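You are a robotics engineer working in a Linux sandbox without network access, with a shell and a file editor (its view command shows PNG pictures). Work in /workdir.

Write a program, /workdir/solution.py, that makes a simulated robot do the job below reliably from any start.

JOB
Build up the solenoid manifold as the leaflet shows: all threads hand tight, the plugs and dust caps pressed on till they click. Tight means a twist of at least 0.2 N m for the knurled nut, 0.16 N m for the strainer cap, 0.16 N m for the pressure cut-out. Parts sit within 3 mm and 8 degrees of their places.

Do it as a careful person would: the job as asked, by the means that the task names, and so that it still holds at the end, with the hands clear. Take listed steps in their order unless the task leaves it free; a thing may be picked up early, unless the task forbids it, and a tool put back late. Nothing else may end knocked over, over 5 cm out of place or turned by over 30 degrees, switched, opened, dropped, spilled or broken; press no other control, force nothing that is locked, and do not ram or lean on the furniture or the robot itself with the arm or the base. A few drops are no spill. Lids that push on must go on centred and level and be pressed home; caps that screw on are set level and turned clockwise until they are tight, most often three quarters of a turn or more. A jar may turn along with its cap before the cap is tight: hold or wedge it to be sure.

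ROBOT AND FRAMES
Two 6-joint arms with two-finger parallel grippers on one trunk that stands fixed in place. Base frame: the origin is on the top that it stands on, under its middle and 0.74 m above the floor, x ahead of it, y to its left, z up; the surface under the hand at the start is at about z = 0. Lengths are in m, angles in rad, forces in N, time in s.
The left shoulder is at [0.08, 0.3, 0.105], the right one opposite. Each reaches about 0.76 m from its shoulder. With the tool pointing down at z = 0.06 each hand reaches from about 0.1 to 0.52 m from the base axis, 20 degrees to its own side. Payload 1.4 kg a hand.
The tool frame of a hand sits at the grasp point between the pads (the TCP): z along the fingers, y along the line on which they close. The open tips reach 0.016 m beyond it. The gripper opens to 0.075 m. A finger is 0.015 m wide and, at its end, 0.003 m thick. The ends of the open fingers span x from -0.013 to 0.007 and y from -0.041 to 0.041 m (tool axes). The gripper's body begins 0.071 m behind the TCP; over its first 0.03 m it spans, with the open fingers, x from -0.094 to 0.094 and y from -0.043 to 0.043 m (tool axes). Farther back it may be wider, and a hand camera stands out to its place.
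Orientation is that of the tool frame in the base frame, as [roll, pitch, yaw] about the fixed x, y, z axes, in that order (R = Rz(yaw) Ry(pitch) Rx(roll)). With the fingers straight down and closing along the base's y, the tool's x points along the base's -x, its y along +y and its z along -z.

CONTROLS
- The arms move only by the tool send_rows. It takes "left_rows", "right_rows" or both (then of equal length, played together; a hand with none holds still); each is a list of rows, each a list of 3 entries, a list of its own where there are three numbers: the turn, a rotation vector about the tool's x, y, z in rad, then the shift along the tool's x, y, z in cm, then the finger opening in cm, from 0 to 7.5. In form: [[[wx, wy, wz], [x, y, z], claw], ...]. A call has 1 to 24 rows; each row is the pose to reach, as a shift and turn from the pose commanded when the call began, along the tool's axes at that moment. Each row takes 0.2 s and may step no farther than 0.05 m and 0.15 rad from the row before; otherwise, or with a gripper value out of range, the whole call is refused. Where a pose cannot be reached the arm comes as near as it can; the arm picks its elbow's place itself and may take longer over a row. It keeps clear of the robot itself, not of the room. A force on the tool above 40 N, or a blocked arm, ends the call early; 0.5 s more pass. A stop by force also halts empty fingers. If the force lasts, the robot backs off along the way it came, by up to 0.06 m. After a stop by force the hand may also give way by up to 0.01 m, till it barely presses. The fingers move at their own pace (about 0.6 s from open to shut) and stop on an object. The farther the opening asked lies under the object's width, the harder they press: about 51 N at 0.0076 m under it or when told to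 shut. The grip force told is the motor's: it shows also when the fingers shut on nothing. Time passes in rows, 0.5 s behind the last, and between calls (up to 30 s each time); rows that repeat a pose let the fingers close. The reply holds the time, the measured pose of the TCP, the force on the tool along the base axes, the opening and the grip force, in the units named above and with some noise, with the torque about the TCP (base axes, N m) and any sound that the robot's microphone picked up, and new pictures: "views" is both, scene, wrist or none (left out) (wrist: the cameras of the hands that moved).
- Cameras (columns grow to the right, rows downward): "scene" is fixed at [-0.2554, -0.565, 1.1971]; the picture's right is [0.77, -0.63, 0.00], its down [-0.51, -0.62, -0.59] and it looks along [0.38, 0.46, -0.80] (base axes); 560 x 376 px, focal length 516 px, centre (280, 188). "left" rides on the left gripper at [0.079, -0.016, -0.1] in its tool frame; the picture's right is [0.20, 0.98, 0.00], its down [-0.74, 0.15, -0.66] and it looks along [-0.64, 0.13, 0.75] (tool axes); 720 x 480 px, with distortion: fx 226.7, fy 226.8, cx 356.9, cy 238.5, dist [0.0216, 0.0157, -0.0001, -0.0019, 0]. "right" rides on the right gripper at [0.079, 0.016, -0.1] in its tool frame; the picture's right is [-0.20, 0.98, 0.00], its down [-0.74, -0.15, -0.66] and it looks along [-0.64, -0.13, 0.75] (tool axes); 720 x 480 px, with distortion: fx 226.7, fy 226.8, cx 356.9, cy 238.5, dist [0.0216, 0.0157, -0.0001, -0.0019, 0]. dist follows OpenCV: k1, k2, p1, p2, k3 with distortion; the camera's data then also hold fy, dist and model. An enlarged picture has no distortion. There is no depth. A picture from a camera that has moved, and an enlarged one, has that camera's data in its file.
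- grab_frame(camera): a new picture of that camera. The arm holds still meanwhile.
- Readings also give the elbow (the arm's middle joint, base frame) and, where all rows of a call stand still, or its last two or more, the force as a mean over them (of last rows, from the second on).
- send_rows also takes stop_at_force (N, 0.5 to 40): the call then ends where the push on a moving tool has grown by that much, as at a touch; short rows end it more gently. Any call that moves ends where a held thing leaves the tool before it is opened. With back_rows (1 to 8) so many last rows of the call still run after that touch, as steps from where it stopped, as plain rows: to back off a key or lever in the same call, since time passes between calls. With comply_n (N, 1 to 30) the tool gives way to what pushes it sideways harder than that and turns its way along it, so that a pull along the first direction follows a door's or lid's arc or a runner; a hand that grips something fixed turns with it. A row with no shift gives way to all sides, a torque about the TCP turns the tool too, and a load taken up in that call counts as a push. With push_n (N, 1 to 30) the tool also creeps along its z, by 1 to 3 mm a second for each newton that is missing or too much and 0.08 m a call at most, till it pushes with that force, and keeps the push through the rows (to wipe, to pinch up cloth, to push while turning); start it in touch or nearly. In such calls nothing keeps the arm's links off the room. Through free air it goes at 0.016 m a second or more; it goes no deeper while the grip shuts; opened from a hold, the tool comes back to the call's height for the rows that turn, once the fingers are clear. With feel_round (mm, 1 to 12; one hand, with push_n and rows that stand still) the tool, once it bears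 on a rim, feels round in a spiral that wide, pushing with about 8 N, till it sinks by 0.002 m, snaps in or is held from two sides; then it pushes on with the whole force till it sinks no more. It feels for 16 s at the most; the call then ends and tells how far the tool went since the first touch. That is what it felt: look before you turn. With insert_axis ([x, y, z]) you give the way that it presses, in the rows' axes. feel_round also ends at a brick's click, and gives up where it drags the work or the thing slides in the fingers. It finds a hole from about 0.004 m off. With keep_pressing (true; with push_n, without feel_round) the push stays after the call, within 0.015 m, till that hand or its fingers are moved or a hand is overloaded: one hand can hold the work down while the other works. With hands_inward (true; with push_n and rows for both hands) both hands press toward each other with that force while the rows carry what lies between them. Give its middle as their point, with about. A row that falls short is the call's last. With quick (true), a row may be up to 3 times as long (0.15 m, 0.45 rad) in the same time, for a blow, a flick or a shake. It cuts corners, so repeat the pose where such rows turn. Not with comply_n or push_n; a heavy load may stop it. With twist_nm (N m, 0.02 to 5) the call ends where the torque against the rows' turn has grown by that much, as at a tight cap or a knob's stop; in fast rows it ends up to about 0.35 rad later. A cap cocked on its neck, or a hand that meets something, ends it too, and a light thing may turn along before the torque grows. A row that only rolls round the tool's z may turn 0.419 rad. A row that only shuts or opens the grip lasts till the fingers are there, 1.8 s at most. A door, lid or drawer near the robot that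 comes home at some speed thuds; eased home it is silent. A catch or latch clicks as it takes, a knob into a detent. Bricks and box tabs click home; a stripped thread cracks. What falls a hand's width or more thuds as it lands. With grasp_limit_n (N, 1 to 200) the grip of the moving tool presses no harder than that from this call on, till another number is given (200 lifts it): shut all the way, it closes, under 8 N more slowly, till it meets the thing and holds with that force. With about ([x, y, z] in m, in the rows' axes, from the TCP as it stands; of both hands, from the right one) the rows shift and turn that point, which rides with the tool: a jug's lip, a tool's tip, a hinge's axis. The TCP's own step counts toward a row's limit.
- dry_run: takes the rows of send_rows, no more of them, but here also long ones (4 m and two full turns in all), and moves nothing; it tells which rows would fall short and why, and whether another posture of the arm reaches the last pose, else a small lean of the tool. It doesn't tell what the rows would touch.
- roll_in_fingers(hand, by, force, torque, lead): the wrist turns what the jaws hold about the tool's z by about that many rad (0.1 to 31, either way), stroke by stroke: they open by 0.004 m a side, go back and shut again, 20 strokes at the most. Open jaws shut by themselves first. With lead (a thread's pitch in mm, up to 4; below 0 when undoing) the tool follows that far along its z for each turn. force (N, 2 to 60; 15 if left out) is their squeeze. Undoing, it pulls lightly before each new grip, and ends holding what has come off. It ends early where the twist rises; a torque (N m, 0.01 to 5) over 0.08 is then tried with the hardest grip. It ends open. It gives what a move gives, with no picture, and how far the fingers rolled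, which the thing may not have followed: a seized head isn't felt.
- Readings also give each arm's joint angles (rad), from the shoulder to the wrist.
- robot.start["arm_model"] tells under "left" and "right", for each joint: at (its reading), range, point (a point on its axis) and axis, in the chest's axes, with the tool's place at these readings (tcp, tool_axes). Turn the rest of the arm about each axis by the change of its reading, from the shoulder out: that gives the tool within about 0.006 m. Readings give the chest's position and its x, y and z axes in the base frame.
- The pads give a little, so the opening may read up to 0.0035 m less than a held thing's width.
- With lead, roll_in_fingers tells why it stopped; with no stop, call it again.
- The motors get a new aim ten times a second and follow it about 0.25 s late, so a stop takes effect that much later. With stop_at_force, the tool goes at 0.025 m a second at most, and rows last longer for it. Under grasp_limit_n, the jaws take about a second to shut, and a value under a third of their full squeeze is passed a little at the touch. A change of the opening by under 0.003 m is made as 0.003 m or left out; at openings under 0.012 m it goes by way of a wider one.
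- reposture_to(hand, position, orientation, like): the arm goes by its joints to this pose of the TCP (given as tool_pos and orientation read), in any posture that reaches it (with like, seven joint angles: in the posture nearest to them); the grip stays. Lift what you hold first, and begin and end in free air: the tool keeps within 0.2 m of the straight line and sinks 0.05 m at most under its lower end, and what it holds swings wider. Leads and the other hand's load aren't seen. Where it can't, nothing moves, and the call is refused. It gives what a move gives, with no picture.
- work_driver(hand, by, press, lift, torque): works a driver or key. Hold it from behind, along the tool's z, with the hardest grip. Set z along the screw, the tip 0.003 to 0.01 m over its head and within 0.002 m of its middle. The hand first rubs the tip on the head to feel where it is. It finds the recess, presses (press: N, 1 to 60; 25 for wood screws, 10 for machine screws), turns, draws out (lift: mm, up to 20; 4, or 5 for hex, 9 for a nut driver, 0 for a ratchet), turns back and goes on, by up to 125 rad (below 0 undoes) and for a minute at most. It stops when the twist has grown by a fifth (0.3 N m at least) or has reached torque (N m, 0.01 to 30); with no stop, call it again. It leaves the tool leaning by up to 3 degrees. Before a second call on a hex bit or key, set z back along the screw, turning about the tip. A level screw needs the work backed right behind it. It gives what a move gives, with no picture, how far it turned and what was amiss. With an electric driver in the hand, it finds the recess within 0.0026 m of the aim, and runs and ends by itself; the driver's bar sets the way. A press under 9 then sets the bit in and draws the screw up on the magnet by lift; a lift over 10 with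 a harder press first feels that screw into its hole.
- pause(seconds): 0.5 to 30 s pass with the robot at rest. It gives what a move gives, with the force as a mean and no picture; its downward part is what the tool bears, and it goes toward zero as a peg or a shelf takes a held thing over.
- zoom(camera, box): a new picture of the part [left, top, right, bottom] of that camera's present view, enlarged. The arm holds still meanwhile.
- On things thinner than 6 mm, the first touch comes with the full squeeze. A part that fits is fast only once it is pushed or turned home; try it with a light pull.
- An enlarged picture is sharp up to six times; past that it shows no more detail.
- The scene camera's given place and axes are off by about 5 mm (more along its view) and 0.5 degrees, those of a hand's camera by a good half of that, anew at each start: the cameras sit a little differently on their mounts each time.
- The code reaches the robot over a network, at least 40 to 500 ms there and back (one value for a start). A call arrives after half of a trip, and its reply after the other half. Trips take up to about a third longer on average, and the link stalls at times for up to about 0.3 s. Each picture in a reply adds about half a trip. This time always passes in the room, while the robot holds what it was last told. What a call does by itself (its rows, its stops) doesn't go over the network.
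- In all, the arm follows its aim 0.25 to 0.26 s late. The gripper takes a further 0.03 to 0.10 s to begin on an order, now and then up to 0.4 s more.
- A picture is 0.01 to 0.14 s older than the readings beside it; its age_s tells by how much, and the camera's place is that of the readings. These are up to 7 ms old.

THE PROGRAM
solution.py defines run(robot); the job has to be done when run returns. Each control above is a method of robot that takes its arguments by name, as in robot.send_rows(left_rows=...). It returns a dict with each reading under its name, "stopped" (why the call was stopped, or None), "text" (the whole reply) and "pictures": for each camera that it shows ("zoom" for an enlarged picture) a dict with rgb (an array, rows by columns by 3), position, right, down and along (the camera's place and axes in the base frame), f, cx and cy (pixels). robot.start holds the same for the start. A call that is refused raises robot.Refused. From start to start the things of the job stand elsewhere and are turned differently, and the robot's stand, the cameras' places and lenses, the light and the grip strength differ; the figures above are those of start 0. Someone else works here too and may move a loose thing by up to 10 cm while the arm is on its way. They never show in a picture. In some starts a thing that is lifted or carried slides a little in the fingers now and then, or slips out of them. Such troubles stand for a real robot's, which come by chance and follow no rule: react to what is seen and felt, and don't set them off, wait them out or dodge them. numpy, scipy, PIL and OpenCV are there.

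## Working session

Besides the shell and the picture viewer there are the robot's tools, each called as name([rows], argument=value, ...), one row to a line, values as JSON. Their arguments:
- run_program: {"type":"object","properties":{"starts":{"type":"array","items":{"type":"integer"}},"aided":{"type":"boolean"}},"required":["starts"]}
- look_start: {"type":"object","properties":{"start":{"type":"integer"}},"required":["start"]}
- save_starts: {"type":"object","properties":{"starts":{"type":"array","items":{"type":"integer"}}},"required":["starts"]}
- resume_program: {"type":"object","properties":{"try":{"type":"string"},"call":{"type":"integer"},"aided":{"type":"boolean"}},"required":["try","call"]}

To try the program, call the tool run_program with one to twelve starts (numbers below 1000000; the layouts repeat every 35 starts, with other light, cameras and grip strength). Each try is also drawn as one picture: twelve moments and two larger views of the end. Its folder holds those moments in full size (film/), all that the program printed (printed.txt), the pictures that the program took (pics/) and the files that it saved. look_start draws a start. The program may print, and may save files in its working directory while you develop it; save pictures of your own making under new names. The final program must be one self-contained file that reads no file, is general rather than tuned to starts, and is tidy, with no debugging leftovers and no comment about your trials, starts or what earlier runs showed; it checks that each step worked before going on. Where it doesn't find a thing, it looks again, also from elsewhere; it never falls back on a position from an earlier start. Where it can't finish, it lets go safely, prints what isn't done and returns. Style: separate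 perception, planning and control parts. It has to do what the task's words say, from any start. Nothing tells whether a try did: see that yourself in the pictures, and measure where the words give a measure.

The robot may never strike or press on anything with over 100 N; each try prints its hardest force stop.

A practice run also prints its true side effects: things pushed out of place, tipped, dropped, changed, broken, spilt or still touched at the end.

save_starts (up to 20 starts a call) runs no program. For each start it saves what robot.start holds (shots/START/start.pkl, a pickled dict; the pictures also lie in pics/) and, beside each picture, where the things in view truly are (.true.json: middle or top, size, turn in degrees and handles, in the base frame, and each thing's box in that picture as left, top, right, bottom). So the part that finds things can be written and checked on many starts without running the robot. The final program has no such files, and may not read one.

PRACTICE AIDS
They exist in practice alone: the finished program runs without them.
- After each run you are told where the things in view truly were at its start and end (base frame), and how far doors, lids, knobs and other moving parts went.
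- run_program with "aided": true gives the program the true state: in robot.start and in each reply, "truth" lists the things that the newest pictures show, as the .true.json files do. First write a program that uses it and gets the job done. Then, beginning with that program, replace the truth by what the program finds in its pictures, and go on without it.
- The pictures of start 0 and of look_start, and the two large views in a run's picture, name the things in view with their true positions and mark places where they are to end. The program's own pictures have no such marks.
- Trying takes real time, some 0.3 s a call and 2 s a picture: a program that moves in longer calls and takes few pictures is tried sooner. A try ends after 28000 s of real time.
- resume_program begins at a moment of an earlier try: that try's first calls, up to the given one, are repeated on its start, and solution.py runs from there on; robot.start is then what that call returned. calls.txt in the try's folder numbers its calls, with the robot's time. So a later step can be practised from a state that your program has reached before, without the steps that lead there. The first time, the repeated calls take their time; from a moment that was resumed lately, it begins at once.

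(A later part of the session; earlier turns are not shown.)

```bash
cd /workdir && cat src/f_world.py src/g_finder.py
```

```text
# =====================================================================================================================
# Perception: what is known of the bench, and how pictures add to it
# =====================================================================================================================

SIDES = ("left", "right")
KINDS = list(dict.fromkeys(step.kind for step in STEPS))


def other_side(side):
    return SIDES[side == "left"]


class Thing:
    """Something with a pose in the belief, relative to its parent: "bench", "manifold", a hand, or None if unknown.

    A part on the manifold knows the step that put it there, and one in a hand how wide it is between the fingers."""

    def __init__(self, shape, kind=None):
        self.shape, self.kind, self.parent = shape, kind, None
        self.last_place = self.step = self.grasp_width = None


class World:
    """The robot's state and all things, as far as they have been found."""

    def __init__(self, start):
        self.belief = Belief()
        self.models = {side: ArmModel(self.belief, side, start) for side in SIDES}
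        self.joints, self.gaps = {}, {}
        self.read(start)
        self.scene_camera = View(start["pictures"]["scene"]).camera
        self.belief.put("scene", self.scene_camera, spread_of(np.array([5, 5, 10]) * MM, 0.5 * DEG, self.scene_camera))
        self.manifold, self.leaflet = Thing(MANIFOLD), Thing(LEAFLET)
        self.parts = [Thing(step.kind.shape, step.kind) for step in STEPS]

    def read(self, reply):
        for side in SIDES:
            self.joints[side] = self.models[side].chain.joints_at(tool_reading(reply, side))
            self.gaps[side] = reply[side + "_grip_width"]

    def origin(self, parent):
        if parent in SIDES:
            return self.models[parent].tool(self.joints[parent])
        return self.pose(self.manifold) if parent == "manifold" else Uncertain(np.eye(4))

    def pose(self, thing):
        return self.origin(thing.parent) @ self.belief.pose(thing)

    def frame(self, thing):
        return self.pose(thing).frame

    def middle(self, thing):
        return apply(self.frame(thing), thing.shape.middle)

    def put(self, thing, parent, frame, spread, step=None):
        """Says where a thing is, relative to its parent."""
        thing.parent, thing.step = parent, step
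        self.belief.put(thing, frame, spread)

    def attach(self, part, hold):
        """Notes that a hand has gripped a part; the pads centre and square it."""
        deviation = self.origin(hold.side).inverse() @ self.pose(part) @ Uncertain(hold.spin @ hold.grasp.frame)
        free = np.array([1, 0, 1, 0, 1, 0])
        held = Uncertain(nudged(np.eye(4), free * difference(deviation.frame, np.eye(4))),
                         free[:, None] * deviation.slope) @ Uncertain(inv(hold.grasp.frame))
        part.parent, part.step, part.grasp_width = hold.side, None, hold.grasp.width
        self.belief.put(part, held.frame, grip_spread(held.frame, 0.7 * MM, 2 * DEG), held.slope)

    def mount(self, part, step, doubt):
        """Notes that a part is on a step's seat, with a doubt (m) about its height."""
        spread = spread_of([0.6 * MM, 0.6 * MM, doubt], np.array([1, 1, 0.3 if part.kind.turned else 3]) * DEG)
        self.put(part, "manifold", self.seat_on_manifold(step, step.seat), spread, step)

    def lose(self, part):
        part.last_place, part.parent, part.step = self.middle(part) * (1, 1, 0), None, None

    def held(self, side):
        return next((part for part in self.parts if part.parent == side), None)

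    def mounted(self, step):
        return next((part for part in self.parts if part.step is step), None)

    def missing(self):
        return [part for part in self.parts if part.parent is None]

    def loose(self, place, within=np.inf):
        """The parts that lie on the bench within a distance of a place, the nearest first."""
        apart = {part: np.linalg.norm((self.middle(part) - place)[:2]) for part in self.parts if part.parent == "bench"}
        return sorted((part for part in apart if apart[part] < within), key=apart.get)

    def seat_on_manifold(self, step, height):
        """The pose on the manifold of a part that is over its seat with its foot at a height (mm)."""
        base = np.eye(4)
        if step.base and self.mounted(step.base):
            coil = self.belief.values[self.mounted(step.base)]
            base = pose(coil[:3, 3] * (1, 1, 0), heading(coil[:, 0]) * Z)
        elif step.base:
            base = self.seat_on_manifold(step.base, 0)
        return base @ pose(np.array([*step.place, height]) * MM)

    def seat(self, step, height):
        return self.frame(self.manifold) @ self.seat_on_manifold(step, height)

    def standing(self, without=None):
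        """The robot's parts that never move, without one side's pedestal if asked."""
        return [Body(MAST, np.eye(4)), *[Body(FOOT_PLATE, model.foot) for model in self.models.values()],
                *[Body(PEDESTAL, model.foot) for side, model in self.models.items() if side != without]]

    def arm_bodies(self, side, joints=None):
        model = self.models[side]
        links, tools = model.links((self.joints[side] if joints is None else joints)[None])
        return [*[Body(shape, links[0, link]) for link, shape in LIMB_SHAPES.items()], Body(HAND, tools[0]),
                Body(finger_shape(round(self.gaps[side] / MM, 1)), tools[0])]

    def bodies(self, without=None):
        """How everything but the arms looks."""
        bodies = [Body(thing.shape, self.frame(thing)) for thing in (self.manifold, self.leaflet, *self.parts)
                  if thing.parent and thing is not without]
        if self.manifold.parent:
            bodies += [Body(shape, self.frame(self.manifold)) for shape in (HOLDER, BACKGROUND, FLOOR)]
        return bodies + self.standing()

    def hulls(self, side=None, without=None):
        """The room that the parts take up, without what one hand holds."""
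        return [Body(part.kind.hull, self.frame(part)) for part in self.parts
                if part.parent not in (None, side) and part is not without]

    def fixtures(self):
        """The room that the manifold and what stands round it take up."""
        if not self.manifold.parent:
            return [Body(UNEXPLORED, np.eye(4))]
        frame = self.frame(self.manifold)
        leaflet = (LEAFLET_HULL, self.frame(self.leaflet)) if self.leaflet.parent else (LEAFLET_ROOM, frame @ LEAFLET_PLACE)
        return [Body(*leaflet), *[Body(shape, frame) for shape in (MANIFOLD, HOLDER, BACKGROUND)]]

    def obstacles(self, side, without=None, parked=False):
        """What an arm has to keep clear of, with the other arm where it is or where it parks."""
        return [*self.hulls(side, without), *self.fixtures(), *self.standing(side),
                *self.arm_bodies(other_side(side), PARKED if parked else None)]

    def tool_doubt(self, side):
        """The standard deviation (m) of where a hand is among the things."""
        tool = self.pose(self.manifold).inverse() @ self.origin(side) if self.manifold.parent else self.origin(side)
        return np.sqrt(np.trace(self.belief.spread(tool)[:3, :3]))


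def model_error(view, frame, shape):
    """The covariance of the error that an imperfect model leaves in a fit: mostly along the line of sight."""
    offset = apply(frame, shape.middle) - frame[:3, 3]
    sight = frame[:3, 3] + offset - view.eye
    share, turn = (0.008, 0.8 * DEG) if shape.radius < 0.06 else (0.0015, 0.08 * DEG)
    across = 0.1 * MM + 0.2 / view.scale(view.eye + sight)
    return spread_of([across, across, across + share * np.linalg.norm(sight)], turn,
                     pose(turn=turn_between(Z, unit(sight))), offset)


def resting_spread(frame, kind, shift=30 * MM, turn=20 * DEG, flat=True):
    """The covariance of the pose of a part that rests on a level surface, or leans on something if not flat."""
    rise, tilt = (0.3 * MM, 0.3 * DEG) if flat else (4 * MM, 14 * DEG)
    turns = [tilt, tilt, turn]
    if kind.turned:
        turns[2 if abs(frame[2, 2]) > 0.7 else 0] = 0.3 * DEG
    return spread_of([shift, shift, rise], turns, pose(turn=heading(frame[:, 2]) * Z), frame[:3, :3] @ kind.hull.middle)


def grip_spread(frame, shift, turn):
    """The covariance of the pose of a part in the hand, which can slide and swivel between the pads."""
    return spread_of([shift, 0.15 * MM, shift], [0.5 * DEG, turn, 0.5 * DEG], about=TIP / 2 * Z - frame[:3, 3])


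def resting_frames(kind, place, rests, pace=15):
    """The poses in which a part can rest at a place."""
    return [pose(place, yaw * DEG * Z) @ rest for rest in rests
            for yaw in ([0] if kind.turned and abs(rest[2, 2]) > 0.9 else range(0, 360, pace))]


class Eyes:
    """Takes pictures and brings what they show into the belief."""

    def __init__(self, robot, world):
        self.robot, self.world, self.belief = robot, world, world.belief
        self.lenses = {name: View(picture) for name, picture in robot.start["pictures"].items()}

    def camera(self, name, joints=None):
        if name == "scene":
            return self.belief.pose("scene")
        return self.world.models[name].camera(self.world.joints[name] if joints is None else joints)

    def take(self, name, point=None, span=None):
        """A picture from a camera: all that it sees, or a span (m) about a point."""
        lens = self.lenses[name]
        lens.camera, centre, size = self.camera(name).frame, lens.size / 2, lens.size * 1.0
        if point is not None:
            size *= np.clip(span * lens.scale(point) / size[0], 1 / 6, 1)
            centre = np.clip(lens.project(point), size / 2, lens.size - size / 2)
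        return self.zoom(name, centre - size / 2, centre + size / 2)

    def tiles(self, name, count):
        """Enlarged pictures, count by count, that cover all that a camera sees."""
        size = self.lenses[name].size / count
        return [self.zoom(name, size * cell, size * cell + size) for cell in itertools.product(range(count), repeat=2)]

    def zoom(self, name, low, high):
        reply = self.robot.zoom(camera=name, box=[round(float(edge), 3) for edge in (*low, *high)])
        return self.adopt(name, reply["pictures"]["zoom"])

    def adopt(self, name, picture):
        view = View(picture)
        view.name, view.joints = name, None
        if name == "scene":
            view.aim = inv(self.world.scene_camera) @ view.camera
        else:
            model = self.world.models[name]
            view.joints = self.world.joints[name]
            view.aim = inv(model.chain.forward(view.joints) @ model.mount) @ view.camera
            model.forget(view.joints)
        self.refresh(view)
        view.weigh_wood(self.world.bodies(), self.lenses[name].wood)
        self.lenses[name].wood = 0.7 * self.lenses[name].wood + 0.3 * view.wood
        return view

    def viewpoint(self, view):
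        return self.camera(view.name, view.joints) @ Uncertain(view.aim)

    def refresh(self, view):
        view.camera = self.viewpoint(view).frame
        view.robot = [body for side in SIDES for body in self.world.arm_bodies(side)
                      if side != view.name or body.shape not in (HAND, LIMB_SHAPES[4])]
        if view.name in SIDES:
            view.robot.append(Body(PALM, self.world.origin(view.name).frame))

    def expectation(self, view, locate):
        """A function that gives a pose as it would appear if the view's camera were where it is now thought to be."""
        camera = Uncertain(view.camera)
        return lambda: camera @ (self.viewpoint(view).inverse() @ locate())

    def doubt(self, view, thing):
        """How far (m) from its expected place a thing may appear."""
        spread = self.belief.spread(self.expectation(view, lambda: self.world.pose(thing))())
        return 3 * np.sqrt(np.trace(spread[:3, :3]))

    def measure(self, view, shape, locate, others, least, starts=(None,), retries=0):
        """Fits a shape to the view near the pose that locate() gives, and takes that in if it fits well enough."""
        self.refresh(view)
        predict = self.expectation(view, locate)
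        body = Body(shape, predict().frame)
        floor = model_error(view, body.frame, shape)
        spread = self.belief.spread(predict()) + floor
        reach = np.clip(2.5 * np.sqrt(np.trace(spread[:3, :3])) * view.scale(body.middle), 6, 50)
        best = best_fit(view, body, others, spread, reach, least + 0.1, starts, retries)
        step = difference(best.frame, body.frame)
        surprise = step @ np.linalg.solve(spread, step)
        self.note(view, shape, best, step, surprise)
        if best.quality < least or best.count < 30 or surprise > 40:
            return False
        soften = np.linalg.inv(np.eye(6) + best.information @ floor)
        self.belief.observe(predict, best.frame, soften @ best.information, soften @ np.linalg.solve(spread, step))
        self.refresh(view)
        return True

    def note(self, *what):
        pass

    def measure_thing(self, view, thing, least=0.4, **options):
        return self.measure(view, thing.shape, lambda: self.world.pose(thing), self.world.bodies(thing), least, **options)

    def measure_fingers(self, view):
        """Learns how a hand's camera sits from the fingers in its picture."""
        shape, side = finger_shape(round(self.world.gaps[view.name] / MM, 1)), view.name
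        self.refresh(view)
        return self.measure(view, shape, lambda: self.world.origin(side), [], 0.45, retries=5)

    def find_manifold(self, view):
        """Looks for the manifold anywhere that it can stand before the robot."""
        matches = []
        for y in (-0.2, 0, 0.2):
            frames = [pose((0.35, y, 0), yaw * DEG * Z) for yaw in range(-120, -59, 5)]
            if view.inside(view.project(frames[0][:3, 3]), -40):
                matches += match(view, MANIFOLD, frames, self.world.bodies(), 0.13)[:2]
        for found in sorted(matches, key=lambda found: -found.gain)[:3]:
            self.world.put(self.world.manifold, "bench", found.frame, spread_of([0.03, 0.03, 0], [0, 0, 6 * DEG]))
            if self.measure_thing(view, self.world.manifold, 0.45, starts=[None, found.frame], retries=4):
                return True
            self.world.manifold.parent = None
        return False

    def find_leaflet(self, view):
        world = self.world
        world.put(world.leaflet, "manifold", LEAFLET_PLACE, spread_of([60 * MM, 15 * MM, 4 * MM], [DEG, 0, 3 * DEG]))
        frame = world.frame(world.leaflet)
        starts = [frame @ pose((x * MM, y * MM, 0)) for x in range(-90, 91, 30) for y in (-10, 10)]
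        if not self.measure_thing(view, world.leaflet, 0.5, starts=starts):
            world.leaflet.parent = None
        return world.leaflet.parent is not None
# =====================================================================================================================
# Perception: finding the parts
# =====================================================================================================================

CELL = 3 * MM
GRID = np.stack(np.meshgrid(np.arange(-0.15, 0.8, CELL), np.arange(-0.9, 0.9, CELL), indexing="ij"), -1)
GRID = np.dstack([GRID, np.full(GRID.shape[:2], 12 * MM)])

Sighting = collections.namedtuple("Sighting", "view kind frame merit quality shown")


class Finder:
    """Tells which part lies where, and keeps track of how much of the bench has been looked at."""

    def __init__(self, eyes):
        self.eyes, self.world = eyes, eyes.world
        self.unseen, self.disproved = np.ones(GRID.shape[:2], bool), []

    def restart(self):
        self.unseen[:] = True

    def spots(self, centre):
        """The middles of the stretches of bench that no picture has shown, large ones near a centre first."""
        world, points = self.world, GRID.reshape(-1, 3) + 8 * MM * Z
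        local = apply(inv(world.frame(world.manifold)), points)
        free = clearances([*world.hulls(), *world.fixtures(), *world.standing()], points, np.zeros(len(points)), 0.01)
        likely = (free > 4 * MM) & (np.abs(local[:, :2] - (0, -0.03)) < (0.65, 0.35)).all(1)
        likely = np.float32(likely * np.exp(-np.linalg.norm(points - centre, axis=1) / 0.2)).reshape(GRID.shape[:2])
        while (wide := cv2.erode(likely * self.unseen, np.ones((5, 5)))).any():
            spot = GRID.reshape(-1, 3)[(cv2.GaussianBlur(wide, (0, 0), 0.04 / CELL) * (wide > 0)).argmax()]
            yield spot
            self.unseen &= np.linalg.norm(GRID - spot, axis=-1) > 0.04

    def floor_at(self, place):
        """The height of what a part at this place would rest on: the bench, the manifold's plate or the holder."""
        frame = self.world.frame(self.world.manifold)
        local = apply(inv(frame), place)
        tops = [solid.middle[2] + solid.half[2] for solid in (MANIFOLD.solids[0], HOLDER.solids[0])
                if (np.abs(local - solid.middle) < solid.half)[:2].all()]
        return max(tops, default=0.0)

    def crowded(self, points, without, within):
        """Whether any of the points is that near to something which a part could lean or lie on."""
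        bodies = [*self.world.hulls(without=without), *self.world.fixtures()]
        return clearances(bodies, points, np.zeros(len(points)), within).min() < within

    def blots(self, view):
        """Places in a view whose colour nothing known explains, each with the colours that are found there."""
        pixels = view.project(GRID)
        distance = np.linalg.norm(GRID - view.eye, axis=-1)
        inside = view.inside(pixels) & ((GRID - view.eye) @ view.camera[:3, 2] > 0.03)
        behind, depth = np.full(inside.shape, ANY), np.zeros(inside.shape)
        depth[inside], behind[inside], _ = cast([*self.world.bodies(), *view.robot], view.eye, view.rays(pixels[inside]))
        suits = np.zeros((ANY + 1, *inside.shape), np.float32)
        suits[:, inside] = view.suits(slice(None), pixels[inside])
        known = np.max([suits[c] * cv2.dilate(np.uint8(behind == c), np.ones((3, 3))) for c in np.unique(behind)], axis=0)
        clear = inside & (depth > distance - 0.01) & (view.f / distance > 450)
        self.unseen &= ~cv2.erode(np.uint8(clear), np.ones((5, 5))).astype(bool)
        colours = sorted({kind.colour for kind in KINDS})
        maps = np.array([cv2.GaussianBlur(suits[c] * (1 - known), (0, 0), 6 * MM / CELL) for c in colours])
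        strength = maps.max(0)
        peaks = (strength == cv2.dilate(strength, np.ones((9, 9)))) & (strength > 0.15) & (depth > distance - 0.06)
        peaks = sorted(map(tuple, np.argwhere(peaks)), key=lambda peak: -strength[peak])[:20]
        return [(GRID[peak], [c for c, level in zip(colours, maps) if level[peak] > 0.4 * strength[peak]])
                for peak in peaks]

    def identify(self, view, place, kinds, reach, without=None, perched=False):
        """The part that best explains the picture near a place; a perched one may lie on top of something."""
        others, sightings = self.world.bodies(without), []
        levels = [0, 0.015, 0.03, 0.045] if perched and self.crowded(place[None], without, 0.04) else [0]
        for kind, level in itertools.product(kinds, self.floor_at(place) + np.array(levels)):
            for rest in kind.rests:
                centre = view.on_plane(view.project(place), level + apply(rest, kind.hull.middle)[2])[0]
                found = match(view, kind.shape, resting_frames(kind, (*centre[:2], level), [rest]), others, reach)[0]
                merit = found.gain * found.quality * (1 if rest is kind.rests[0] else 0.9)
                sightings.append(Sighting(view, kind, found.frame, merit, found.quality, found.shown))
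        return max(sightings, key=lambda found: found.merit)

    def register(self, part, sighting):
        """Takes a sighting as a part's pose, lying flat or leaning on something, if the part's edges bear it out."""
        world, view, frame, kind = self.world, sighting.view, sighting.frame, part.kind
        body, others = Body(kind.shape, frame), world.bodies(part)
        found, flat = fit(view, body, others, resting_spread(frame, kind), 10), True
        if self.crowded(apply(found.frame, kind.hull.corners), part, 5 * MM):
            spread = resting_spread(frame, kind, 4 * MM, flat=False)
            leaning = best_fit(view, body, others, spread, 20, 0.75, [None, found.frame], 8)
            if leaning.quality > found.quality + 0.06:
                found, flat, frame = leaning, False, leaning.frame
        world.put(part, "bench", frame, resting_spread(frame, kind, flat=flat))
        if not self.eyes.measure_thing(view, part, 0.3, starts=[found.frame]):
            part.parent = None
        return part.parent is not None

    def taken(self, place):
        return clearances(self.world.hulls(), place[None], np.zeros(1), 0.01)[0] < 5 * MM

    def detect(self, views, perched=False):
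        """Looks for the missing parts in views that their cameras still have; the best explanations go first."""
        wanted, places, sightings = {part.kind.colour for part in self.world.missing()}, [], []
        for view in views:
            for place, colours in self.blots(view):
                passed = places + (self.disproved if view.name == "scene" else [])
                if (wanted.intersection(colours) and not self.taken(place)
                        and all(np.linalg.norm((place - other)[:2]) > 0.015 for other in passed)):
                    places.append(place)
                    near = view if view.scale(place) > 1500 else self.eyes.take(view.name, place, 0.16)
                    kinds = [kind for kind in KINDS if kind.colour in colours]
                    sightings.append(self.identify(near, place, kinds, 0.018, perched=perched))
        for found in sorted(sightings, key=lambda found: -found.merit):
            part = next((part for part in self.world.missing() if part.kind is found.kind), None)
            if part and found.quality > 0.55 and found.shown > 0.5 and found.merit > 70:
                if not self.taken(apply(found.frame, found.kind.hull.middle)):
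                    self.register(part, found)

    def confirm(self, view, part):
        """Finds a loose part afresh near where it is thought to be; one that is not there counts as missing."""
        middle, reach = self.world.middle(part), np.clip(self.eyes.doubt(view, part), 0.012, 0.03)
        lowest = apply(self.world.frame(part), part.kind.hull.corners)[:, 2].min() - self.floor_at(middle)
        found = self.identify(view, middle, [part.kind], reach, part, lowest > 0.01)
        self.world.lose(part)
        if found.quality > 0.5 and found.shown > 0.4 and found.merit > 50 and self.register(part, found):
            return True
        self.disproved.append(middle)
        return False

    def absent(self, view, part):
        """Whether a view plainly shows that a part is not where it is thought to be."""
        self.eyes.refresh(view)
        return presence(view, Body(part.shape, self.world.frame(part)), self.world.bodies(part)) < -0.2

    def check(self, view, part, **options):
        """Measures a part where it is thought to be and tells whether that worked; an absent one counts as missing."""
        if self.eyes.measure_thing(view, part, 0.45, **options):
            return True
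        if self.absent(view, part):
            self.world.lose(part)
        return False

    def confirm_mounted(self, view, part):
        """Measures a part on its seat, or higher up where it may have stuck."""
        world, step = self.world, part.step
        self.eyes.measure_thing(view, world.manifold)
        if self.eyes.measure_thing(view, part, 0.45, retries=6):
            return True
        world.mount(part, step, 30 * MM)
        starts = [world.seat(step, height) for height in np.arange(step.seat, step.mouth + 5, 6)]
        if self.eyes.measure_thing(view, part, 0.55, starts=starts):
            return True
        world.mount(part, step, 4 * MM)
        return False

    def confirm_held(self, view, part):
        """Measures how a part sits in the hand, also if it has slid there."""
        if self.eyes.measure_thing(view, part, 0.55):
            return True
        frame = self.world.belief.values[part]
        self.world.put(part, part.parent, frame, grip_spread(frame, 4 * MM, 8 * DEG))
        return self.eyes.measure_thing(view, part, 0.3, retries=8)
```

```bash
cd /workdir && cat src/h_planning.py
```

```text
# =====================================================================================================================
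# Planning: free paths, places to look from, and the grasps and stopovers that bring a part to its seat
# =====================================================================================================================

FOLDED = np.array([0, -0.1, 1.6, 1.3, np.pi / 2, 0])
PARKED = FOLDED + [-1.0, 0, 0, 0, 0, 0]
SWEEP = np.array([0.45, 0.45, 0.4, 0.28, 0.22, 0.14])  # The most that any part of the hand moves per radian of a joint.
HOVER = 45 * MM


class Space:
    """The room in which one arm moves, with its hand at an opening and perhaps a part in it."""

    UNKNOWN_PARTS = 30 * MM  # Paths keep this much farther from the bench, where parts may lie unseen.

    def __init__(self, world, side, gap, without=None, parked=False, extra=()):
        self.model, self.obstacles = world.models[side], [*world.obstacles(side, without, parked), *extra]
        self.gap, self.load, self.margin = gap, np.zeros((0, 4)), 0.02 + min(0.03, 2 * world.tool_doubt(side))
        if held := world.held(side):
            corners = apply(world.belief.values[held], held.kind.hull.corners)
            self.load = np.c_[corners, np.full(len(corners), 1 * MM)]

    def distances(self, joints, gap, loaded, most):
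        """For rows of joint readings, how near the arm comes to the bench and how near to anything else."""
        links, tools = self.model.links(joints)
        hand = np.r_[hand_beads(round(gap / MM), self.model.camera_y), self.load[:len(self.load) * loaded]]
        groups = [(tools, hand), *[(links[:, link], spheres) for link, spheres in LIMB_BEADS.items()]]
        centres = np.concatenate([spheres[:, :3] @ frames[:, :3, :3].transpose(0, 2, 1) + frames[:, None, :3, 3]
                                  for frames, spheres in groups], axis=1)
        radii = np.concatenate([spheres[:, 3] for _, spheres in groups])
        apart = clearances(self.obstacles, centres.reshape(-1, 3), np.tile(radii, len(joints)), most)
        apart = apart.reshape(len(joints), -1).min(1)
        for link, (start, end, radius) in ((0, ((0, 0, 0), (0, 0, 100), 48)), (1, LIMBS[1][0])):
            local = (centres[:, :len(hand)] - links[:, link, None, :3, 3]) @ links[:, link, :3, :3] / MM
            own = (np.linalg.norm(local - np.clip(local, start, end), axis=2) - radius - 10) * MM - hand[:, 3]
            apart = np.minimum(apart, own.min(1))
        return (centres[..., 2] - radii).min(1), apart

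    def clearance(self, joints):
        above, apart = self.distances(np.atleast_2d(joints), self.gap, True, self.margin + 0.02)
        return np.minimum(above - self.UNKNOWN_PARTS, apart)

    @staticmethod
    def along(path, pace):
        """Postures along a path of joint waypoints, at most a pace (m) apart, and how far along each lies."""
        lengths = np.r_[0, np.cumsum(np.linalg.norm(np.diff(path, axis=0) * SWEEP, axis=1))]
        marks = np.linspace(0, lengths[-1], 2 + int(lengths[-1] / pace))
        return np.array([np.interp(marks, lengths, column) for column in np.transpose(path)]).T, marks

    def passable(self, path, ends):
        """Whether a path keeps a clearance that grows with the distance from its two ends."""
        for pace in (0.06, 0.008):
            joints, marks = self.along(path, pace)
            needed = np.minimum(ends[0] + 0.12 * marks, ends[1] + 0.12 * (marks[-1] - marks)) - 2 * MM
            if (self.clearance(joints) < np.minimum(needed, self.margin)).any():
                return False
        return True

    def exits(self, joints):
        """Ways out of a posture into the open: straight up, toward the folded posture, or both."""
        tool = self.model.links(joints[None])[1][0]
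        lifted, room = self.model.inverse(np.array([shifted(tool, height * Z) for height in (0.025, 0.05, 0.08)]))
        for way in ([joints, *lifted[:count]] for count in range(4) if (room[:count] > 0.01).all()):
            folded = np.r_[way[-1][0], FOLDED[1:5], way[-1][5]]
            yield way
            yield from ([*way, way[-1] + share * (folded - way[-1])] for share in (0.25, 0.5, 1))

    def route(self, start, goal):
        """A free path of joint waypoints, or None."""
        ends, limits = self.clearance(np.array([start, goal])), self.model.chain.limits
        paths = [np.array([*out, *back[::-1]]) for out in self.exits(start) for back in list(self.exits(goal))]
        paths.sort(key=lambda path: self.along(path, 1)[1][-1] + 0.01 * len(path))
        for attempt in range(300):
            path = paths[attempt % len(paths)].copy()
            if attempt >= min(len(paths), 120):
                path = paths[RANDOM.integers(len(paths))].copy()
                path[1:-1] += RANDOM.normal(size=path[1:-1].shape) * RANDOM.uniform(0.02, 0.25)
                path[1:-1] = np.clip(path[1:-1], limits[:, 0] + 0.05, limits[:, 1] - 0.05)
            if self.passable(path, ends):
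                return path
        return None


def looking_poses(point, distances, pitches=(-30, -15, 0, 15, 30, 45)):
    """Tool poses that have a point a little beyond the finger tips, where the hand's camera sees it."""
    return np.array([pose(point, rot(yaw * DEG * Z) @ rot(pitch * DEG * Y) @ TOOL_DOWN) @ pose(-distance * Z)
                     for yaw in range(0, 360, 15) for pitch in pitches for distance in distances])


def viewpoints(world, side, point, distances, near, without=None):
    """Postures from which a hand's camera has a free and steep view of a point, the nearest to a posture first."""
    space, model = Space(world, side, WIDEST, parked=True), world.models[side]
    tools = looking_poses(point, distances)
    joints, room = model.inverse(tools)
    eyes = (tools @ model.mount)[:, :3, 3]
    steepness = unit(eyes - point)[:, 2]
    costs = np.linalg.norm((joints - near) * SWEEP, axis=1) + 0.3 * np.maximum(0.8 - steepness, 0)
    bodies = [*world.bodies(without), *world.arm_bodies(other_side(side), PARKED)]
    for k in np.argsort(costs):
        if room[k] > 0.04 and steepness[k] > 0.55 and space.clearance(joints[k])[0] > space.margin - 0.01:
            if cast(bodies, eyes[k], unit(point - eyes[k])[None])[0][0] > np.linalg.norm(point - eyes[k]) - 0.015:
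                yield joints[k]


# A pose at which a part is taken or left, how far it is lifted there, and the step whose seat it is, if any.
Station = collections.namedtuple("Station", "frame lift cost step")


class Hold(collections.namedtuple("Hold", "side station grasp spin opening stroke cost")):
    """A way to hold a part at a station; the stroke is the angle by which the hand can turn it clockwise from there."""

    @property
    def tool(self):
        return self.station.frame @ self.spin @ self.grasp.frame


def seat_station(world, step):
    return Station(world.seat(step, step.rest), max(step.mouth - step.rest + 10, 22) * MM, 0, step)


class Router:
    """Finds the cheapest chain of pick-ups and set-downs, by either arm, that ends with a part at a station."""

    MOVE = 2.5  # The cost of moving the part once.
    CONTENT = 0.5  # How much worse than hoped a hold may be before others are looked into.
    NOTCH, LONGEST_STROKE = 7.5 * DEG, 2.75

    def __init__(self, world, part, failed=(), extra=()):
        self.world, self.part, self.kind, self.failed = world, part, part.kind, failed
        self.spaces = [Space(world, side, WIDEST, part, True, extra) for side in SIDES]
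        self.grasps = list(part.kind.grasps)
        if part.parent in SIDES:
            self.grasps.append(Grasp(inv(world.belief.values[part]), part.grasp_width, 0))
        self.here = Station(world.frame(part), HOVER, 0, None)
        self.frames = np.array([grasp.frame for grasp in self.grasps])
        self.stations, self.costs, self.holds = [], np.zeros((0, 2, len(self.grasps))), {}
        self.add([self.here])

    def hopeful_costs(self, station, arm, grasps):
        """By grasps and spins: the tool poses at a station, and their costs if nothing is in the way."""
        tools = station.frame @ self.kind.spins @ self.frames[grasps, None]
        costs, model = np.full(tools.shape[:2], np.inf), self.spaces[arm].model
        level = (np.abs(tools[..., 2, 1]) < 0.42) & (tools[..., 2, 2] < -0.45)
        hand = hand_beads(40, model.camera_y)
        level[level] = (tools[level][:, 2, :3] @ hand[:, :3].T - hand[:, 3]).min(1) + tools[level][:, 2, 3] > 0.5 * MM
        if level.any():
            tilt = np.arccos(-tools[level][:, 2, 2].clip(-1, 1))
            joints, room = model.inverse(tools[level])
            room = np.minimum(room, model.inverse(pose(station.lift * Z) @ tools[level])[1])
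            way = np.linalg.norm((joints - self.world.joints[model.side]) * SWEEP, axis=1)
            costs[level] = (np.where(room > 0.015, 0.02 / np.abs(room), np.inf) + 0.1 * np.abs(joints[:, 5])
                            + 8 * np.maximum(-0.35 - joints[:, 1], 0) + 30 * tools[level][:, 2, 1] ** 2
                            + (tilt / ((20 if station.step else 60) * DEG)) ** 2
                            + np.minimum(way, 0.3) * (3 if station is self.here else 0.5))
        return tools, costs + np.array([self.grasps[k].cost for k in grasps])[:, None]

    def add(self, stations):
        every = np.arange(len(self.grasps))
        self.stations += stations
        costs = [[self.hopeful_costs(station, arm, every)[1].min(1) for arm in range(2)] for station in stations]
        self.costs = np.r_[self.costs, np.reshape(costs, (-1, 2, len(every)))]

    def failed_twice(self, side, tool):
        return sum(side == hold.side and (separation(tool, hold.tool) < (0.012, 12 * DEG)).all() for hold in self.failed) > 1

    def check(self, index, arm, grasp):
        """The best hold with a grasp at a station, now with regard to what is in the way."""
        station, space, width = self.stations[index], self.spaces[arm], self.grasps[grasp].width
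        tools, costs = (values[0] for values in self.hopeful_costs(station, arm, [grasp]))
        best = Hold(SIDES[arm], station, self.grasps[grasp], None, WIDEST, 0, np.inf)
        if station.step and station.step.method == "screw":
            return self.for_turning(best, space, costs.min())
        for spin in np.argsort(costs):
            if costs[spin] >= best.cost:
                break
            tool = tools[spin]
            if self.failed_twice(best.side, tool):
                continue
            heights = np.linspace(0, station.lift, 5)
            joints = space.model.inverse(np.array([shifted(tool, height * Z) for height in heights]))[0]
            shut = space.distances(joints[:1], width - 3 * MM, False, 0.012)[1][0] if station.step else np.inf
            for play in (4 * MM,) if station.step else (9 * MM, 5 * MM, 3 * MM):
                opening = min(width + 2 * play, WIDEST)
                above, apart = (values.min() for values in space.distances(joints, opening, False, 0.012))
                fingers = hand_beads(round(opening / MM), space.model.camera_y)
                own = clearances([Body(self.kind.hull, station.frame)], apply(tool, fingers[:, :3]), fingers[:, 3], 0.01)
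                if above < 0.5 * MM or own.min() < 0 or shut < 0.3 * MM:
                    break
                cost = costs[spin] + 3 * (1 - min(apart, play + 2 * MM, 10 * MM) / (10 * MM)) ** 2 + 0.6 * MM / above
                if apart > 0.5 * MM and cost < best.cost:
                    best = best._replace(spin=self.kind.spins[spin], opening=opening, cost=cost)
                if apart > play:
                    break
        return best

    def for_turning(self, hold, space, cost):
        """The hold from which the hand can make the longest clockwise stroke."""
        station, opening = hold.station, hold.grasp.width + 8 * MM
        spins = np.array([pose(turn=-angle * Z) for angle in np.arange(0, 2 * np.pi - 0.01, self.NOTCH)])
        tools, free = station.frame @ spins @ hold.grasp.frame, np.full(len(spins), np.isfinite(cost))
        for height in ((station.step.seat - station.step.rest - 2) * MM, station.lift):
            joints, room = space.model.inverse(pose(height * Z) @ tools)
            free &= (room > 0.025) & (np.abs(joints[:, 5]) < 1.9)
            if free.any():
                free[free] = space.distances(joints[free], opening, False, 0.012)[1] > 4 * MM
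        strokes = np.array([0 if self.failed_twice(hold.side, tool) else (np.roll(free, -k).argmin() - 1) * self.NOTCH
                            for k, tool in enumerate(tools)]).clip(0, self.LONGEST_STROKE)
        best = (strokes - 0.05 * np.abs(joints[:, 5])).argmax()
        if strokes[best] < 0.35:
            return hold
        return hold._replace(spin=spins[best], opening=opening, stroke=strokes[best],
                             cost=cost + 0.5 + 1.2 / strokes[best] ** 2)

    def best_hold(self, index):
        """The best hold at one station with any grasp, or None."""
        best = None
        for arm, grasp in sorted(np.ndindex(self.costs.shape[1:]), key=lambda link: self.costs[index][link]):
            if self.costs[index, arm, grasp] >= (best.cost if best else np.inf):
                break
            hold = self.check(index, arm, grasp)
            best = hold if hold.cost < (best.cost if best else np.inf) else best
        return best

    def cheapest(self, goals):
        """The cheapest chain by the present costs, as (station, arm, grasp) for each pick-up and set-down."""
        arrive = np.full(len(self.stations), np.inf)
        carry = np.full(self.costs.shape[1:], np.inf)
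        extra = np.array([station.cost for station in self.stations])
        if self.part.parent in SIDES:
            carry[SIDES.index(self.part.parent), -1] = 0
        else:
            arrive[0] = 0
        layers, best = [], (np.inf, [])
        for _ in range(5):
            taken = None
            if np.isfinite(arrive).any():
                totals = arrive[:, None, None] + self.costs + self.MOVE
                carry, taken = totals.min(0), totals.argmin(0)
            totals = (carry + self.costs).reshape(len(arrive), -1)
            arrive = totals.min(1) + extra
            layers.append((taken, totals.argmin(1)))
            station = goals[arrive[goals].argmin()]
            if arrive[station] < best[0]:
                best = (arrive[station], [])
                for taken, brought in layers[::-1]:
                    hold = divmod(brought[station], len(self.grasps))
                    best[1].insert(0, (station, *hold))
                    if taken is not None:
                        station = taken[hold]
                        best[1].insert(0, (station, *hold))
            arrive[[0, *goals]] = np.inf
            if np.isinf(arrive).all():
                break
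        return best

    def solve(self, goals):
        """Checks only what lies on the cheapest chain, until that chain holds."""
        while True:
            cost, chain = self.cheapest(goals)
            unchecked = [link for link in chain if link not in self.holds]
            if not unchecked:
                return cost, [self.holds[link] for link in chain]
            for link in unchecked:
                self.holds[link] = self.check(*link)
                self.costs[link] = max(self.holds[link].cost - self.CONTENT, self.costs[link] - 0.2)
                if np.isinf(self.costs[link]):
                    break

    def stopovers(self, toward, upright=0.0):
        """Stations on the free bench on the way to a place, with a bonus for those where the part stands upright."""
        world, here = self.world, self.here.frame[:3, 3]
        spots = GRID[::7, ::7].reshape(-1, 3)
        reach = np.min([np.linalg.norm(spots[:, :2] - model.chain.base, axis=1) for model in world.models.values()], axis=0)
        spots = spots[(reach > 0.16) & (reach < 0.42) & (spots[:, 0] > 0.07) & (np.abs(spots[:, 1]) < 0.55)]
        free = clearances(self.spaces[0].obstacles, spots, np.zeros(len(spots)), 0.12) - self.kind.hull.radius
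        costs = (0.012 / np.maximum(free, 1e-4) + np.linalg.norm(spots - here, axis=1)
                 + np.linalg.norm(spots - toward, axis=1))
        chosen = []
        for k in np.argsort(costs):
            apart = 0.045 if abs(spots[k, 1]) < 0.08 else 0.08
            if free[k] > 0.015 and all(np.linalg.norm(spots[k] - spots[other]) > apart for other in chosen):
                chosen.append(k)
        chosen = sorted(chosen, key=lambda k: costs[k] - 0.5 * (abs(spots[k, 1]) < 0.08))[:14]
        return [Station(frame, HOVER, costs[k] + upright * (frame[2, 2] < 0.9), None) for k in chosen
                for frame in resting_frames(self.kind, spots[k] * (1, 1, 0), self.kind.rests, 30)]

    def plan(self, step=None):
        """The holds that bring the part to a step's seat, or to any free place on the bench; empty if there are none."""
        if step is None:
            self.add(self.stopovers(self.here.frame[:3, 3], 2 * self.MOVE))
            return self.solve(list(range(1, len(self.stations))))[1]
        self.add([seat_station(self.world, step)])
        if self.part.step is step:
            return list(filter(None, [self.best_hold(1)]))
        cost, holds = self.solve([1])
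        if cost < 2 * self.MOVE + 2 - self.MOVE * (self.part.parent in SIDES):
            return holds
        self.add(self.stopovers(self.stations[1].frame[:3, 3]))
        return self.solve([1])[1]
```

```bash
cd /workdir && cat src/i_control.py
```

```text
# =====================================================================================================================
# Control: moving one arm, and the moves that put a part on its seat
# =====================================================================================================================


class Trouble(Exception):
    """Something went otherwise than planned."""


class Stopped(Trouble):
    """The robot ended a move early."""


class Arm:
    """Moves an arm in true poses. Its commands lead the readings by what friction and weight hold the joints back."""

    MOST_LEAD = 0.025
    STIFFNESS = np.array([80, 90, 90, 10, 10, 10])  # N m per radian that a joint lags behind its command.
    FULL_GRIP = 50

    def __init__(self, robot, world, side):
        self.robot, self.world, self.side, self.model = robot, world, side, world.models[side]
        self.command, self.lead, self.opening = self.joints, np.zeros(6), WIDEST
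        self.doubt, self.clicked, self.reply = 0.0, False, robot.start

    @property
    def joints(self):
        return self.world.joints[self.side]

    @property
    def tool(self):
        return self.model.tool(self.joints).frame

    @property
    def gap(self):
        return self.world.gaps[self.side]

    def reading(self, name):
        return self.reply[f"{self.side}_{name}"]

    def joints_for(self, tools):
        joints, room = self.model.inverse(np.reshape(tools, (-1, 4, 4)))
        if room.min() < 0.003:
            raise Trouble("a pose is out of reach")
        return joints

    def send(self, commands, **options):
        """Plays rows of joint commands."""
        chain = self.model.chain
        commands = np.clip(commands, chain.limits[:, 0] + 0.004, chain.limits[:, 1] - 0.004)
        for rows in np.array_split(commands, 1 + (len(commands) - 1) // 24):
            steps = inv(chain.forward(self.command)) @ chain.forward(rows)
            entries = [[rotvec(step).tolist(), (100 * step[:3, 3]).tolist(), 100 * float(self.opening)] for step in steps]
            try:
                self.reply = reply = self.robot.send_rows(**{self.side + "_rows": entries}, **options)
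            except self.robot.Refused as refusal:
                raise Trouble(f"a move was refused: {refusal}") from refusal
            self.world.read(reply)
            self.command = rows[-1]
            self.clicked |= any(sound in str(reply.get("heard")) for sound in ("snap", "click"))
            if reply["stopped"] or "out of reach" in reply["text"]:
                self.command, self.lead, self.doubt = self.joints, np.zeros(6), 1.0
                raise Stopped(reply["stopped"] or "the arm fell short")

    def reckon(self):
        """After a stop the command is not known; in free air it lies close to the reading."""
        self.command = self.command + self.doubt * (self.joints - self.command)
        self.doubt /= 1 + self.doubt

    def rows_along(self, postures, paces):
        """Picks rows from close postures so that each step is allowed and moves the hand by about its pace (m)."""
        tools = self.model.chain.forward(postures)
        shifts = np.linalg.norm(np.diff(tools[:, :3, 3], axis=0), axis=1)
        turns = Rotation.from_matrix(tools[1:, :3, :3] @ tools[:-1, :3, :3].transpose(0, 2, 1)).magnitude()
        swings = np.abs(np.diff(postures, axis=0)).max(1)
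        efforts = np.max([shifts / 0.042, turns / 0.13, (shifts + 0.06 * swings) / paces], axis=0)
        efforts = np.r_[0, np.cumsum(efforts + 1e-9)]
        marks = np.linspace(0, efforts[-1], 2 + int(efforts[-1]))[1:]
        return np.array([np.interp(marks, efforts, column) for column in postures.T]).T

    def travel(self, goal, opening=None):
        """Goes to a posture along a free path, the slower the nearer it comes to anything or to its end."""
        space = Space(self.world, self.side, self.gap if opening is None else max(self.gap, opening))
        path = space.route(self.joints, goal)
        if path is None:
            raise Trouble("there is no free way")
        postures, marks = space.along(path, 0.004)
        room = np.minimum(np.interp(marks, marks[::4], space.clearance(postures[::4])), 0.6 * (marks[-1] - marks))
        postures += np.linspace(self.command - self.joints, np.zeros(6), len(postures))
        self.opening, self.lead = self.opening if opening is None else opening, np.zeros(6)
        self.send(np.r_[self.rows_along(postures, np.clip(1.5 * room[1:], 0.012, 0.07)), [goal]],
                  **({} if opening is None else {"grasp_limit_n": self.FULL_GRIP}))
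        self.reckon()

    def follow(self, tools, pace=0.012, rests=2, **options):
        """Moves the command through true poses that lie close together."""
        rows = self.rows_along(np.r_[[self.command], self.joints_for(tools) + self.lead], pace)
        self.send(np.r_[rows, rows[[-1] * rests]], **options)

    def glide(self, tool, pace=0.012, rests=2):
        """Moves the command along a straight line to a true pose."""
        start = self.model.tool(self.command - self.lead).frame
        way = difference(tool, start)
        self.follow([nudged(start, share * way) for share in np.linspace(0, 1, 12)[1:]], pace, rests)

    def correct(self, tool, within, tries):
        """In free air, makes up for the joints' lag until the tool is at a true pose to within a distance (m)."""
        for left in range(tries, -1, -1):
            self.lead = np.clip(self.command - self.joints, -self.MOST_LEAD, self.MOST_LEAD)
            if not left or np.linalg.norm(difference(tool, self.tool) * [1, 1, 0.4, 0.02, 0.02, 0.01]) < within:
                break
            self.glide(tool, 0.004)

    def settle(self, tool, within, pace=0.012, tries=4):
        self.glide(tool, pace)
        self.correct(tool, within, tries)

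    def rise(self, height):
        """Goes straight up by a height, or by as much of it as is in reach."""
        tools = np.array([shifted(self.tool, share * height * Z) for share in np.linspace(0, 1, 9)])
        reached = np.cumprod(self.model.inverse(tools)[1] > 0.005).sum()
        if reached > 1:
            self.glide(tools[reached - 1], rests=1)

    def work_fingers(self, opening, done, **options):
        self.opening = opening
        for _ in range(4):
            with contextlib.suppress(Stopped):
                self.send(self.command[None], **options)
            if done():
                break

    def grip(self, force):
        self.work_fingers(0.0, lambda: self.reading("finger_force") > 0.75 * min(force, 35), grasp_limit_n=force)

    def release(self, opening):
        self.work_fingers(opening, lambda: self.gap > opening - 1.5 * MM)
        self.reckon()

    def holds(self, width):
        return -6.5 * MM < self.gap - width < 3 * MM

    def push(self, point, forces):
        """Leans straight down on a point with growing forces until something clicks, and eases off again."""
        jacobian = self.model.chain.jacobian(self.joints + self.model.error(self.joints[None])[0])
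        give, eased = jacobian.T @ np.r_[-Z, np.cross(point - self.tool[:3, 3], -Z)] / self.STIFFNESS, self.command
        with contextlib.suppress(Stopped):
            for force in forces:
                rows = self.rows_along(np.linspace(self.command, eased + force * give, 12), 0.008)
                self.send(np.r_[rows, rows[[-1, -1]]])
                if self.clicked:
                    break
            self.send(self.rows_along(np.linspace(self.command, eased, 12), 0.02))


class Seating:
    """Puts a held part onto its seat. Heights are those of the part's foot over the bench, in millimetres."""

    OVERSHOOT = 3.5  # How far below a height the command goes, so that the lagging arm gets there.
    TWIST, LAST_TWIST = 0.25, 0.3  # N m at which a stroke ends, and at which the stroke that makes sure ends.

    def __init__(self, arm, part, hold):
        self.arm, self.world, self.part, self.hold, self.step = arm, arm.world, part, hold, hold.station.step
        arm.clicked = False

    @property
    def in_hand(self):
        return self.world.belief.values[self.part]

    @property
    def height(self):
        return (self.arm.tool @ self.in_hand)[2, 3] / MM

    @property
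    def turn(self):
        """How far clockwise the hand has turned from its hold."""
        return (0.6 - heading((self.arm.tool @ inv(self.tool(0)))[:, 0])) % (2 * np.pi) - 0.6

    def tool(self, height, turn=0.0):
        return self.world.seat(self.step, height) @ self.hold.spin @ pose(turn=-turn * Z) @ inv(self.in_hand)

    def hover(self, over, within):
        self.arm.settle(self.tool(self.step.mouth + over), within, 0.004)

    def lower(self, height):
        """Lets the part down to a height, and stirs it in growing circles where it catches."""
        start = max(self.height, height)
        for stage in np.linspace(start, height, 2 + int((start - height) / 14))[1:]:
            for radius in (0, 1.5 * MM, 3 * MM, 4.5 * MM):
                if radius:
                    self.stir(radius)
                self.arm.glide(self.tool(stage - self.OVERSHOOT), 0.003)
                if self.height < stage + 1.8:
                    break
            else:
                raise Trouble(f"the {self.part.kind.name} catches on its seat")

    def stir(self, radius):
        height, twist = self.height - self.OVERSHOOT, 0 if self.part.kind.turned else 4 * DEG
        self.arm.follow([shifted(self.tool(height, twist * np.sin(k * np.pi / 4.75)),
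                                 radius * min(1, (1 + k) / 3, (19 - k) / 3) * np.array([np.cos(k), np.sin(k), 0]))
                         for k in range(20)], 0.005)

    def press(self):
        """Presses the part on as hard as the grip bears; tells whether it clicked."""
        if not self.arm.clicked:
            self.arm.grip(35)
            self.arm.push(self.world.seat(self.step, self.height)[:3, 3], (12, 20))
        return self.arm.clicked

    def poke(self):
        """Presses the part, once it is let go, home with the shut finger tips; tells whether it clicked."""
        arm, turn = self.arm, self.arm.tool[:3, :3]
        top = self.world.seat(self.step, self.step.rest)[:3, 3] + self.part.kind.height * Z
        lowest = np.interp(turn[2, 0], [-0.05, 0.05], [FINGER_FRONT, FINGER[0][1]])
        tool = pose(top - turn @ np.array([lowest * MM, 0, TIP]), turn)
        arm.settle(shifted(tool, 7 * MM * Z), 1.5 * MM, tries=2)
        arm.grip(30)
        arm.settle(shifted(tool, 3 * MM * Z), 0.7 * MM, 0.004)
        arm.glide(shifted(tool, -self.OVERSHOOT * MM * Z), 0.003)
        arm.push(top, (22, 28, 33, 38))
        arm.rise(15 * MM)
        arm.release(self.hold.opening)
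        return arm.clicked

    def screw(self):
        """Turns the part stroke by stroke until two strokes in a row meet the twist; tells whether they did."""
        step, first, turned, resisted = self.step, min(self.height, self.step.rest), 0.0, False
        self.arm.grip(38)
        while turned < step.turn + 25:
            height = np.interp(turned + self.hold.stroke / 2, [0, step.turn], [first, step.seat])
            if turned:
                self.regrip(height, Arm.FULL_GRIP if resisted or turned > step.turn else 38)
            if not resisted:
                resisted = self.stroke(height, self.hold.stroke, 0.01, self.TWIST)
            elif self.stroke(height, min(self.hold.stroke, 0.8), 0.003, self.LAST_TWIST):
                return True
            else:
                resisted = False
            turned += max(self.turn, 0.1)
        return False

    def stroke(self, height, angle, pace, twist):
        """Turns the part clockwise with a light push; tells whether it resisted with the twist."""
        try:
            self.arm.follow([self.tool(height - 1.5, turn) for turn in np.linspace(0, angle, 24)], pace, 1, twist_nm=twist)
        except Stopped as stop:
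            if "torque" not in str(stop):
                raise
            return True
        return self.arm.reading("torque")[2] > twist + 0.05

    def regrip(self, height, force):
        self.arm.release(self.hold.opening)
        self.arm.follow([self.tool(height, turn) for turn in np.linspace(max(self.turn, 0), 0, 24)], 0.02)
        self.arm.correct(self.tool(height), 1.2 * MM, 2)
        self.arm.grip(force)
        if not self.arm.holds(self.hold.grasp.width):
            raise Trouble(f"the {self.part.kind.name} is no longer between the fingers")

    def leave(self):
        """Lets go of the part on its seat and draws the hand out."""
        step = self.step
        self.arm.release(self.hold.opening)
        self.world.mount(self.part, step, 4 * MM)
        self.arm.rise(self.hold.station.lift + (step.rest - step.seat) * MM)
```

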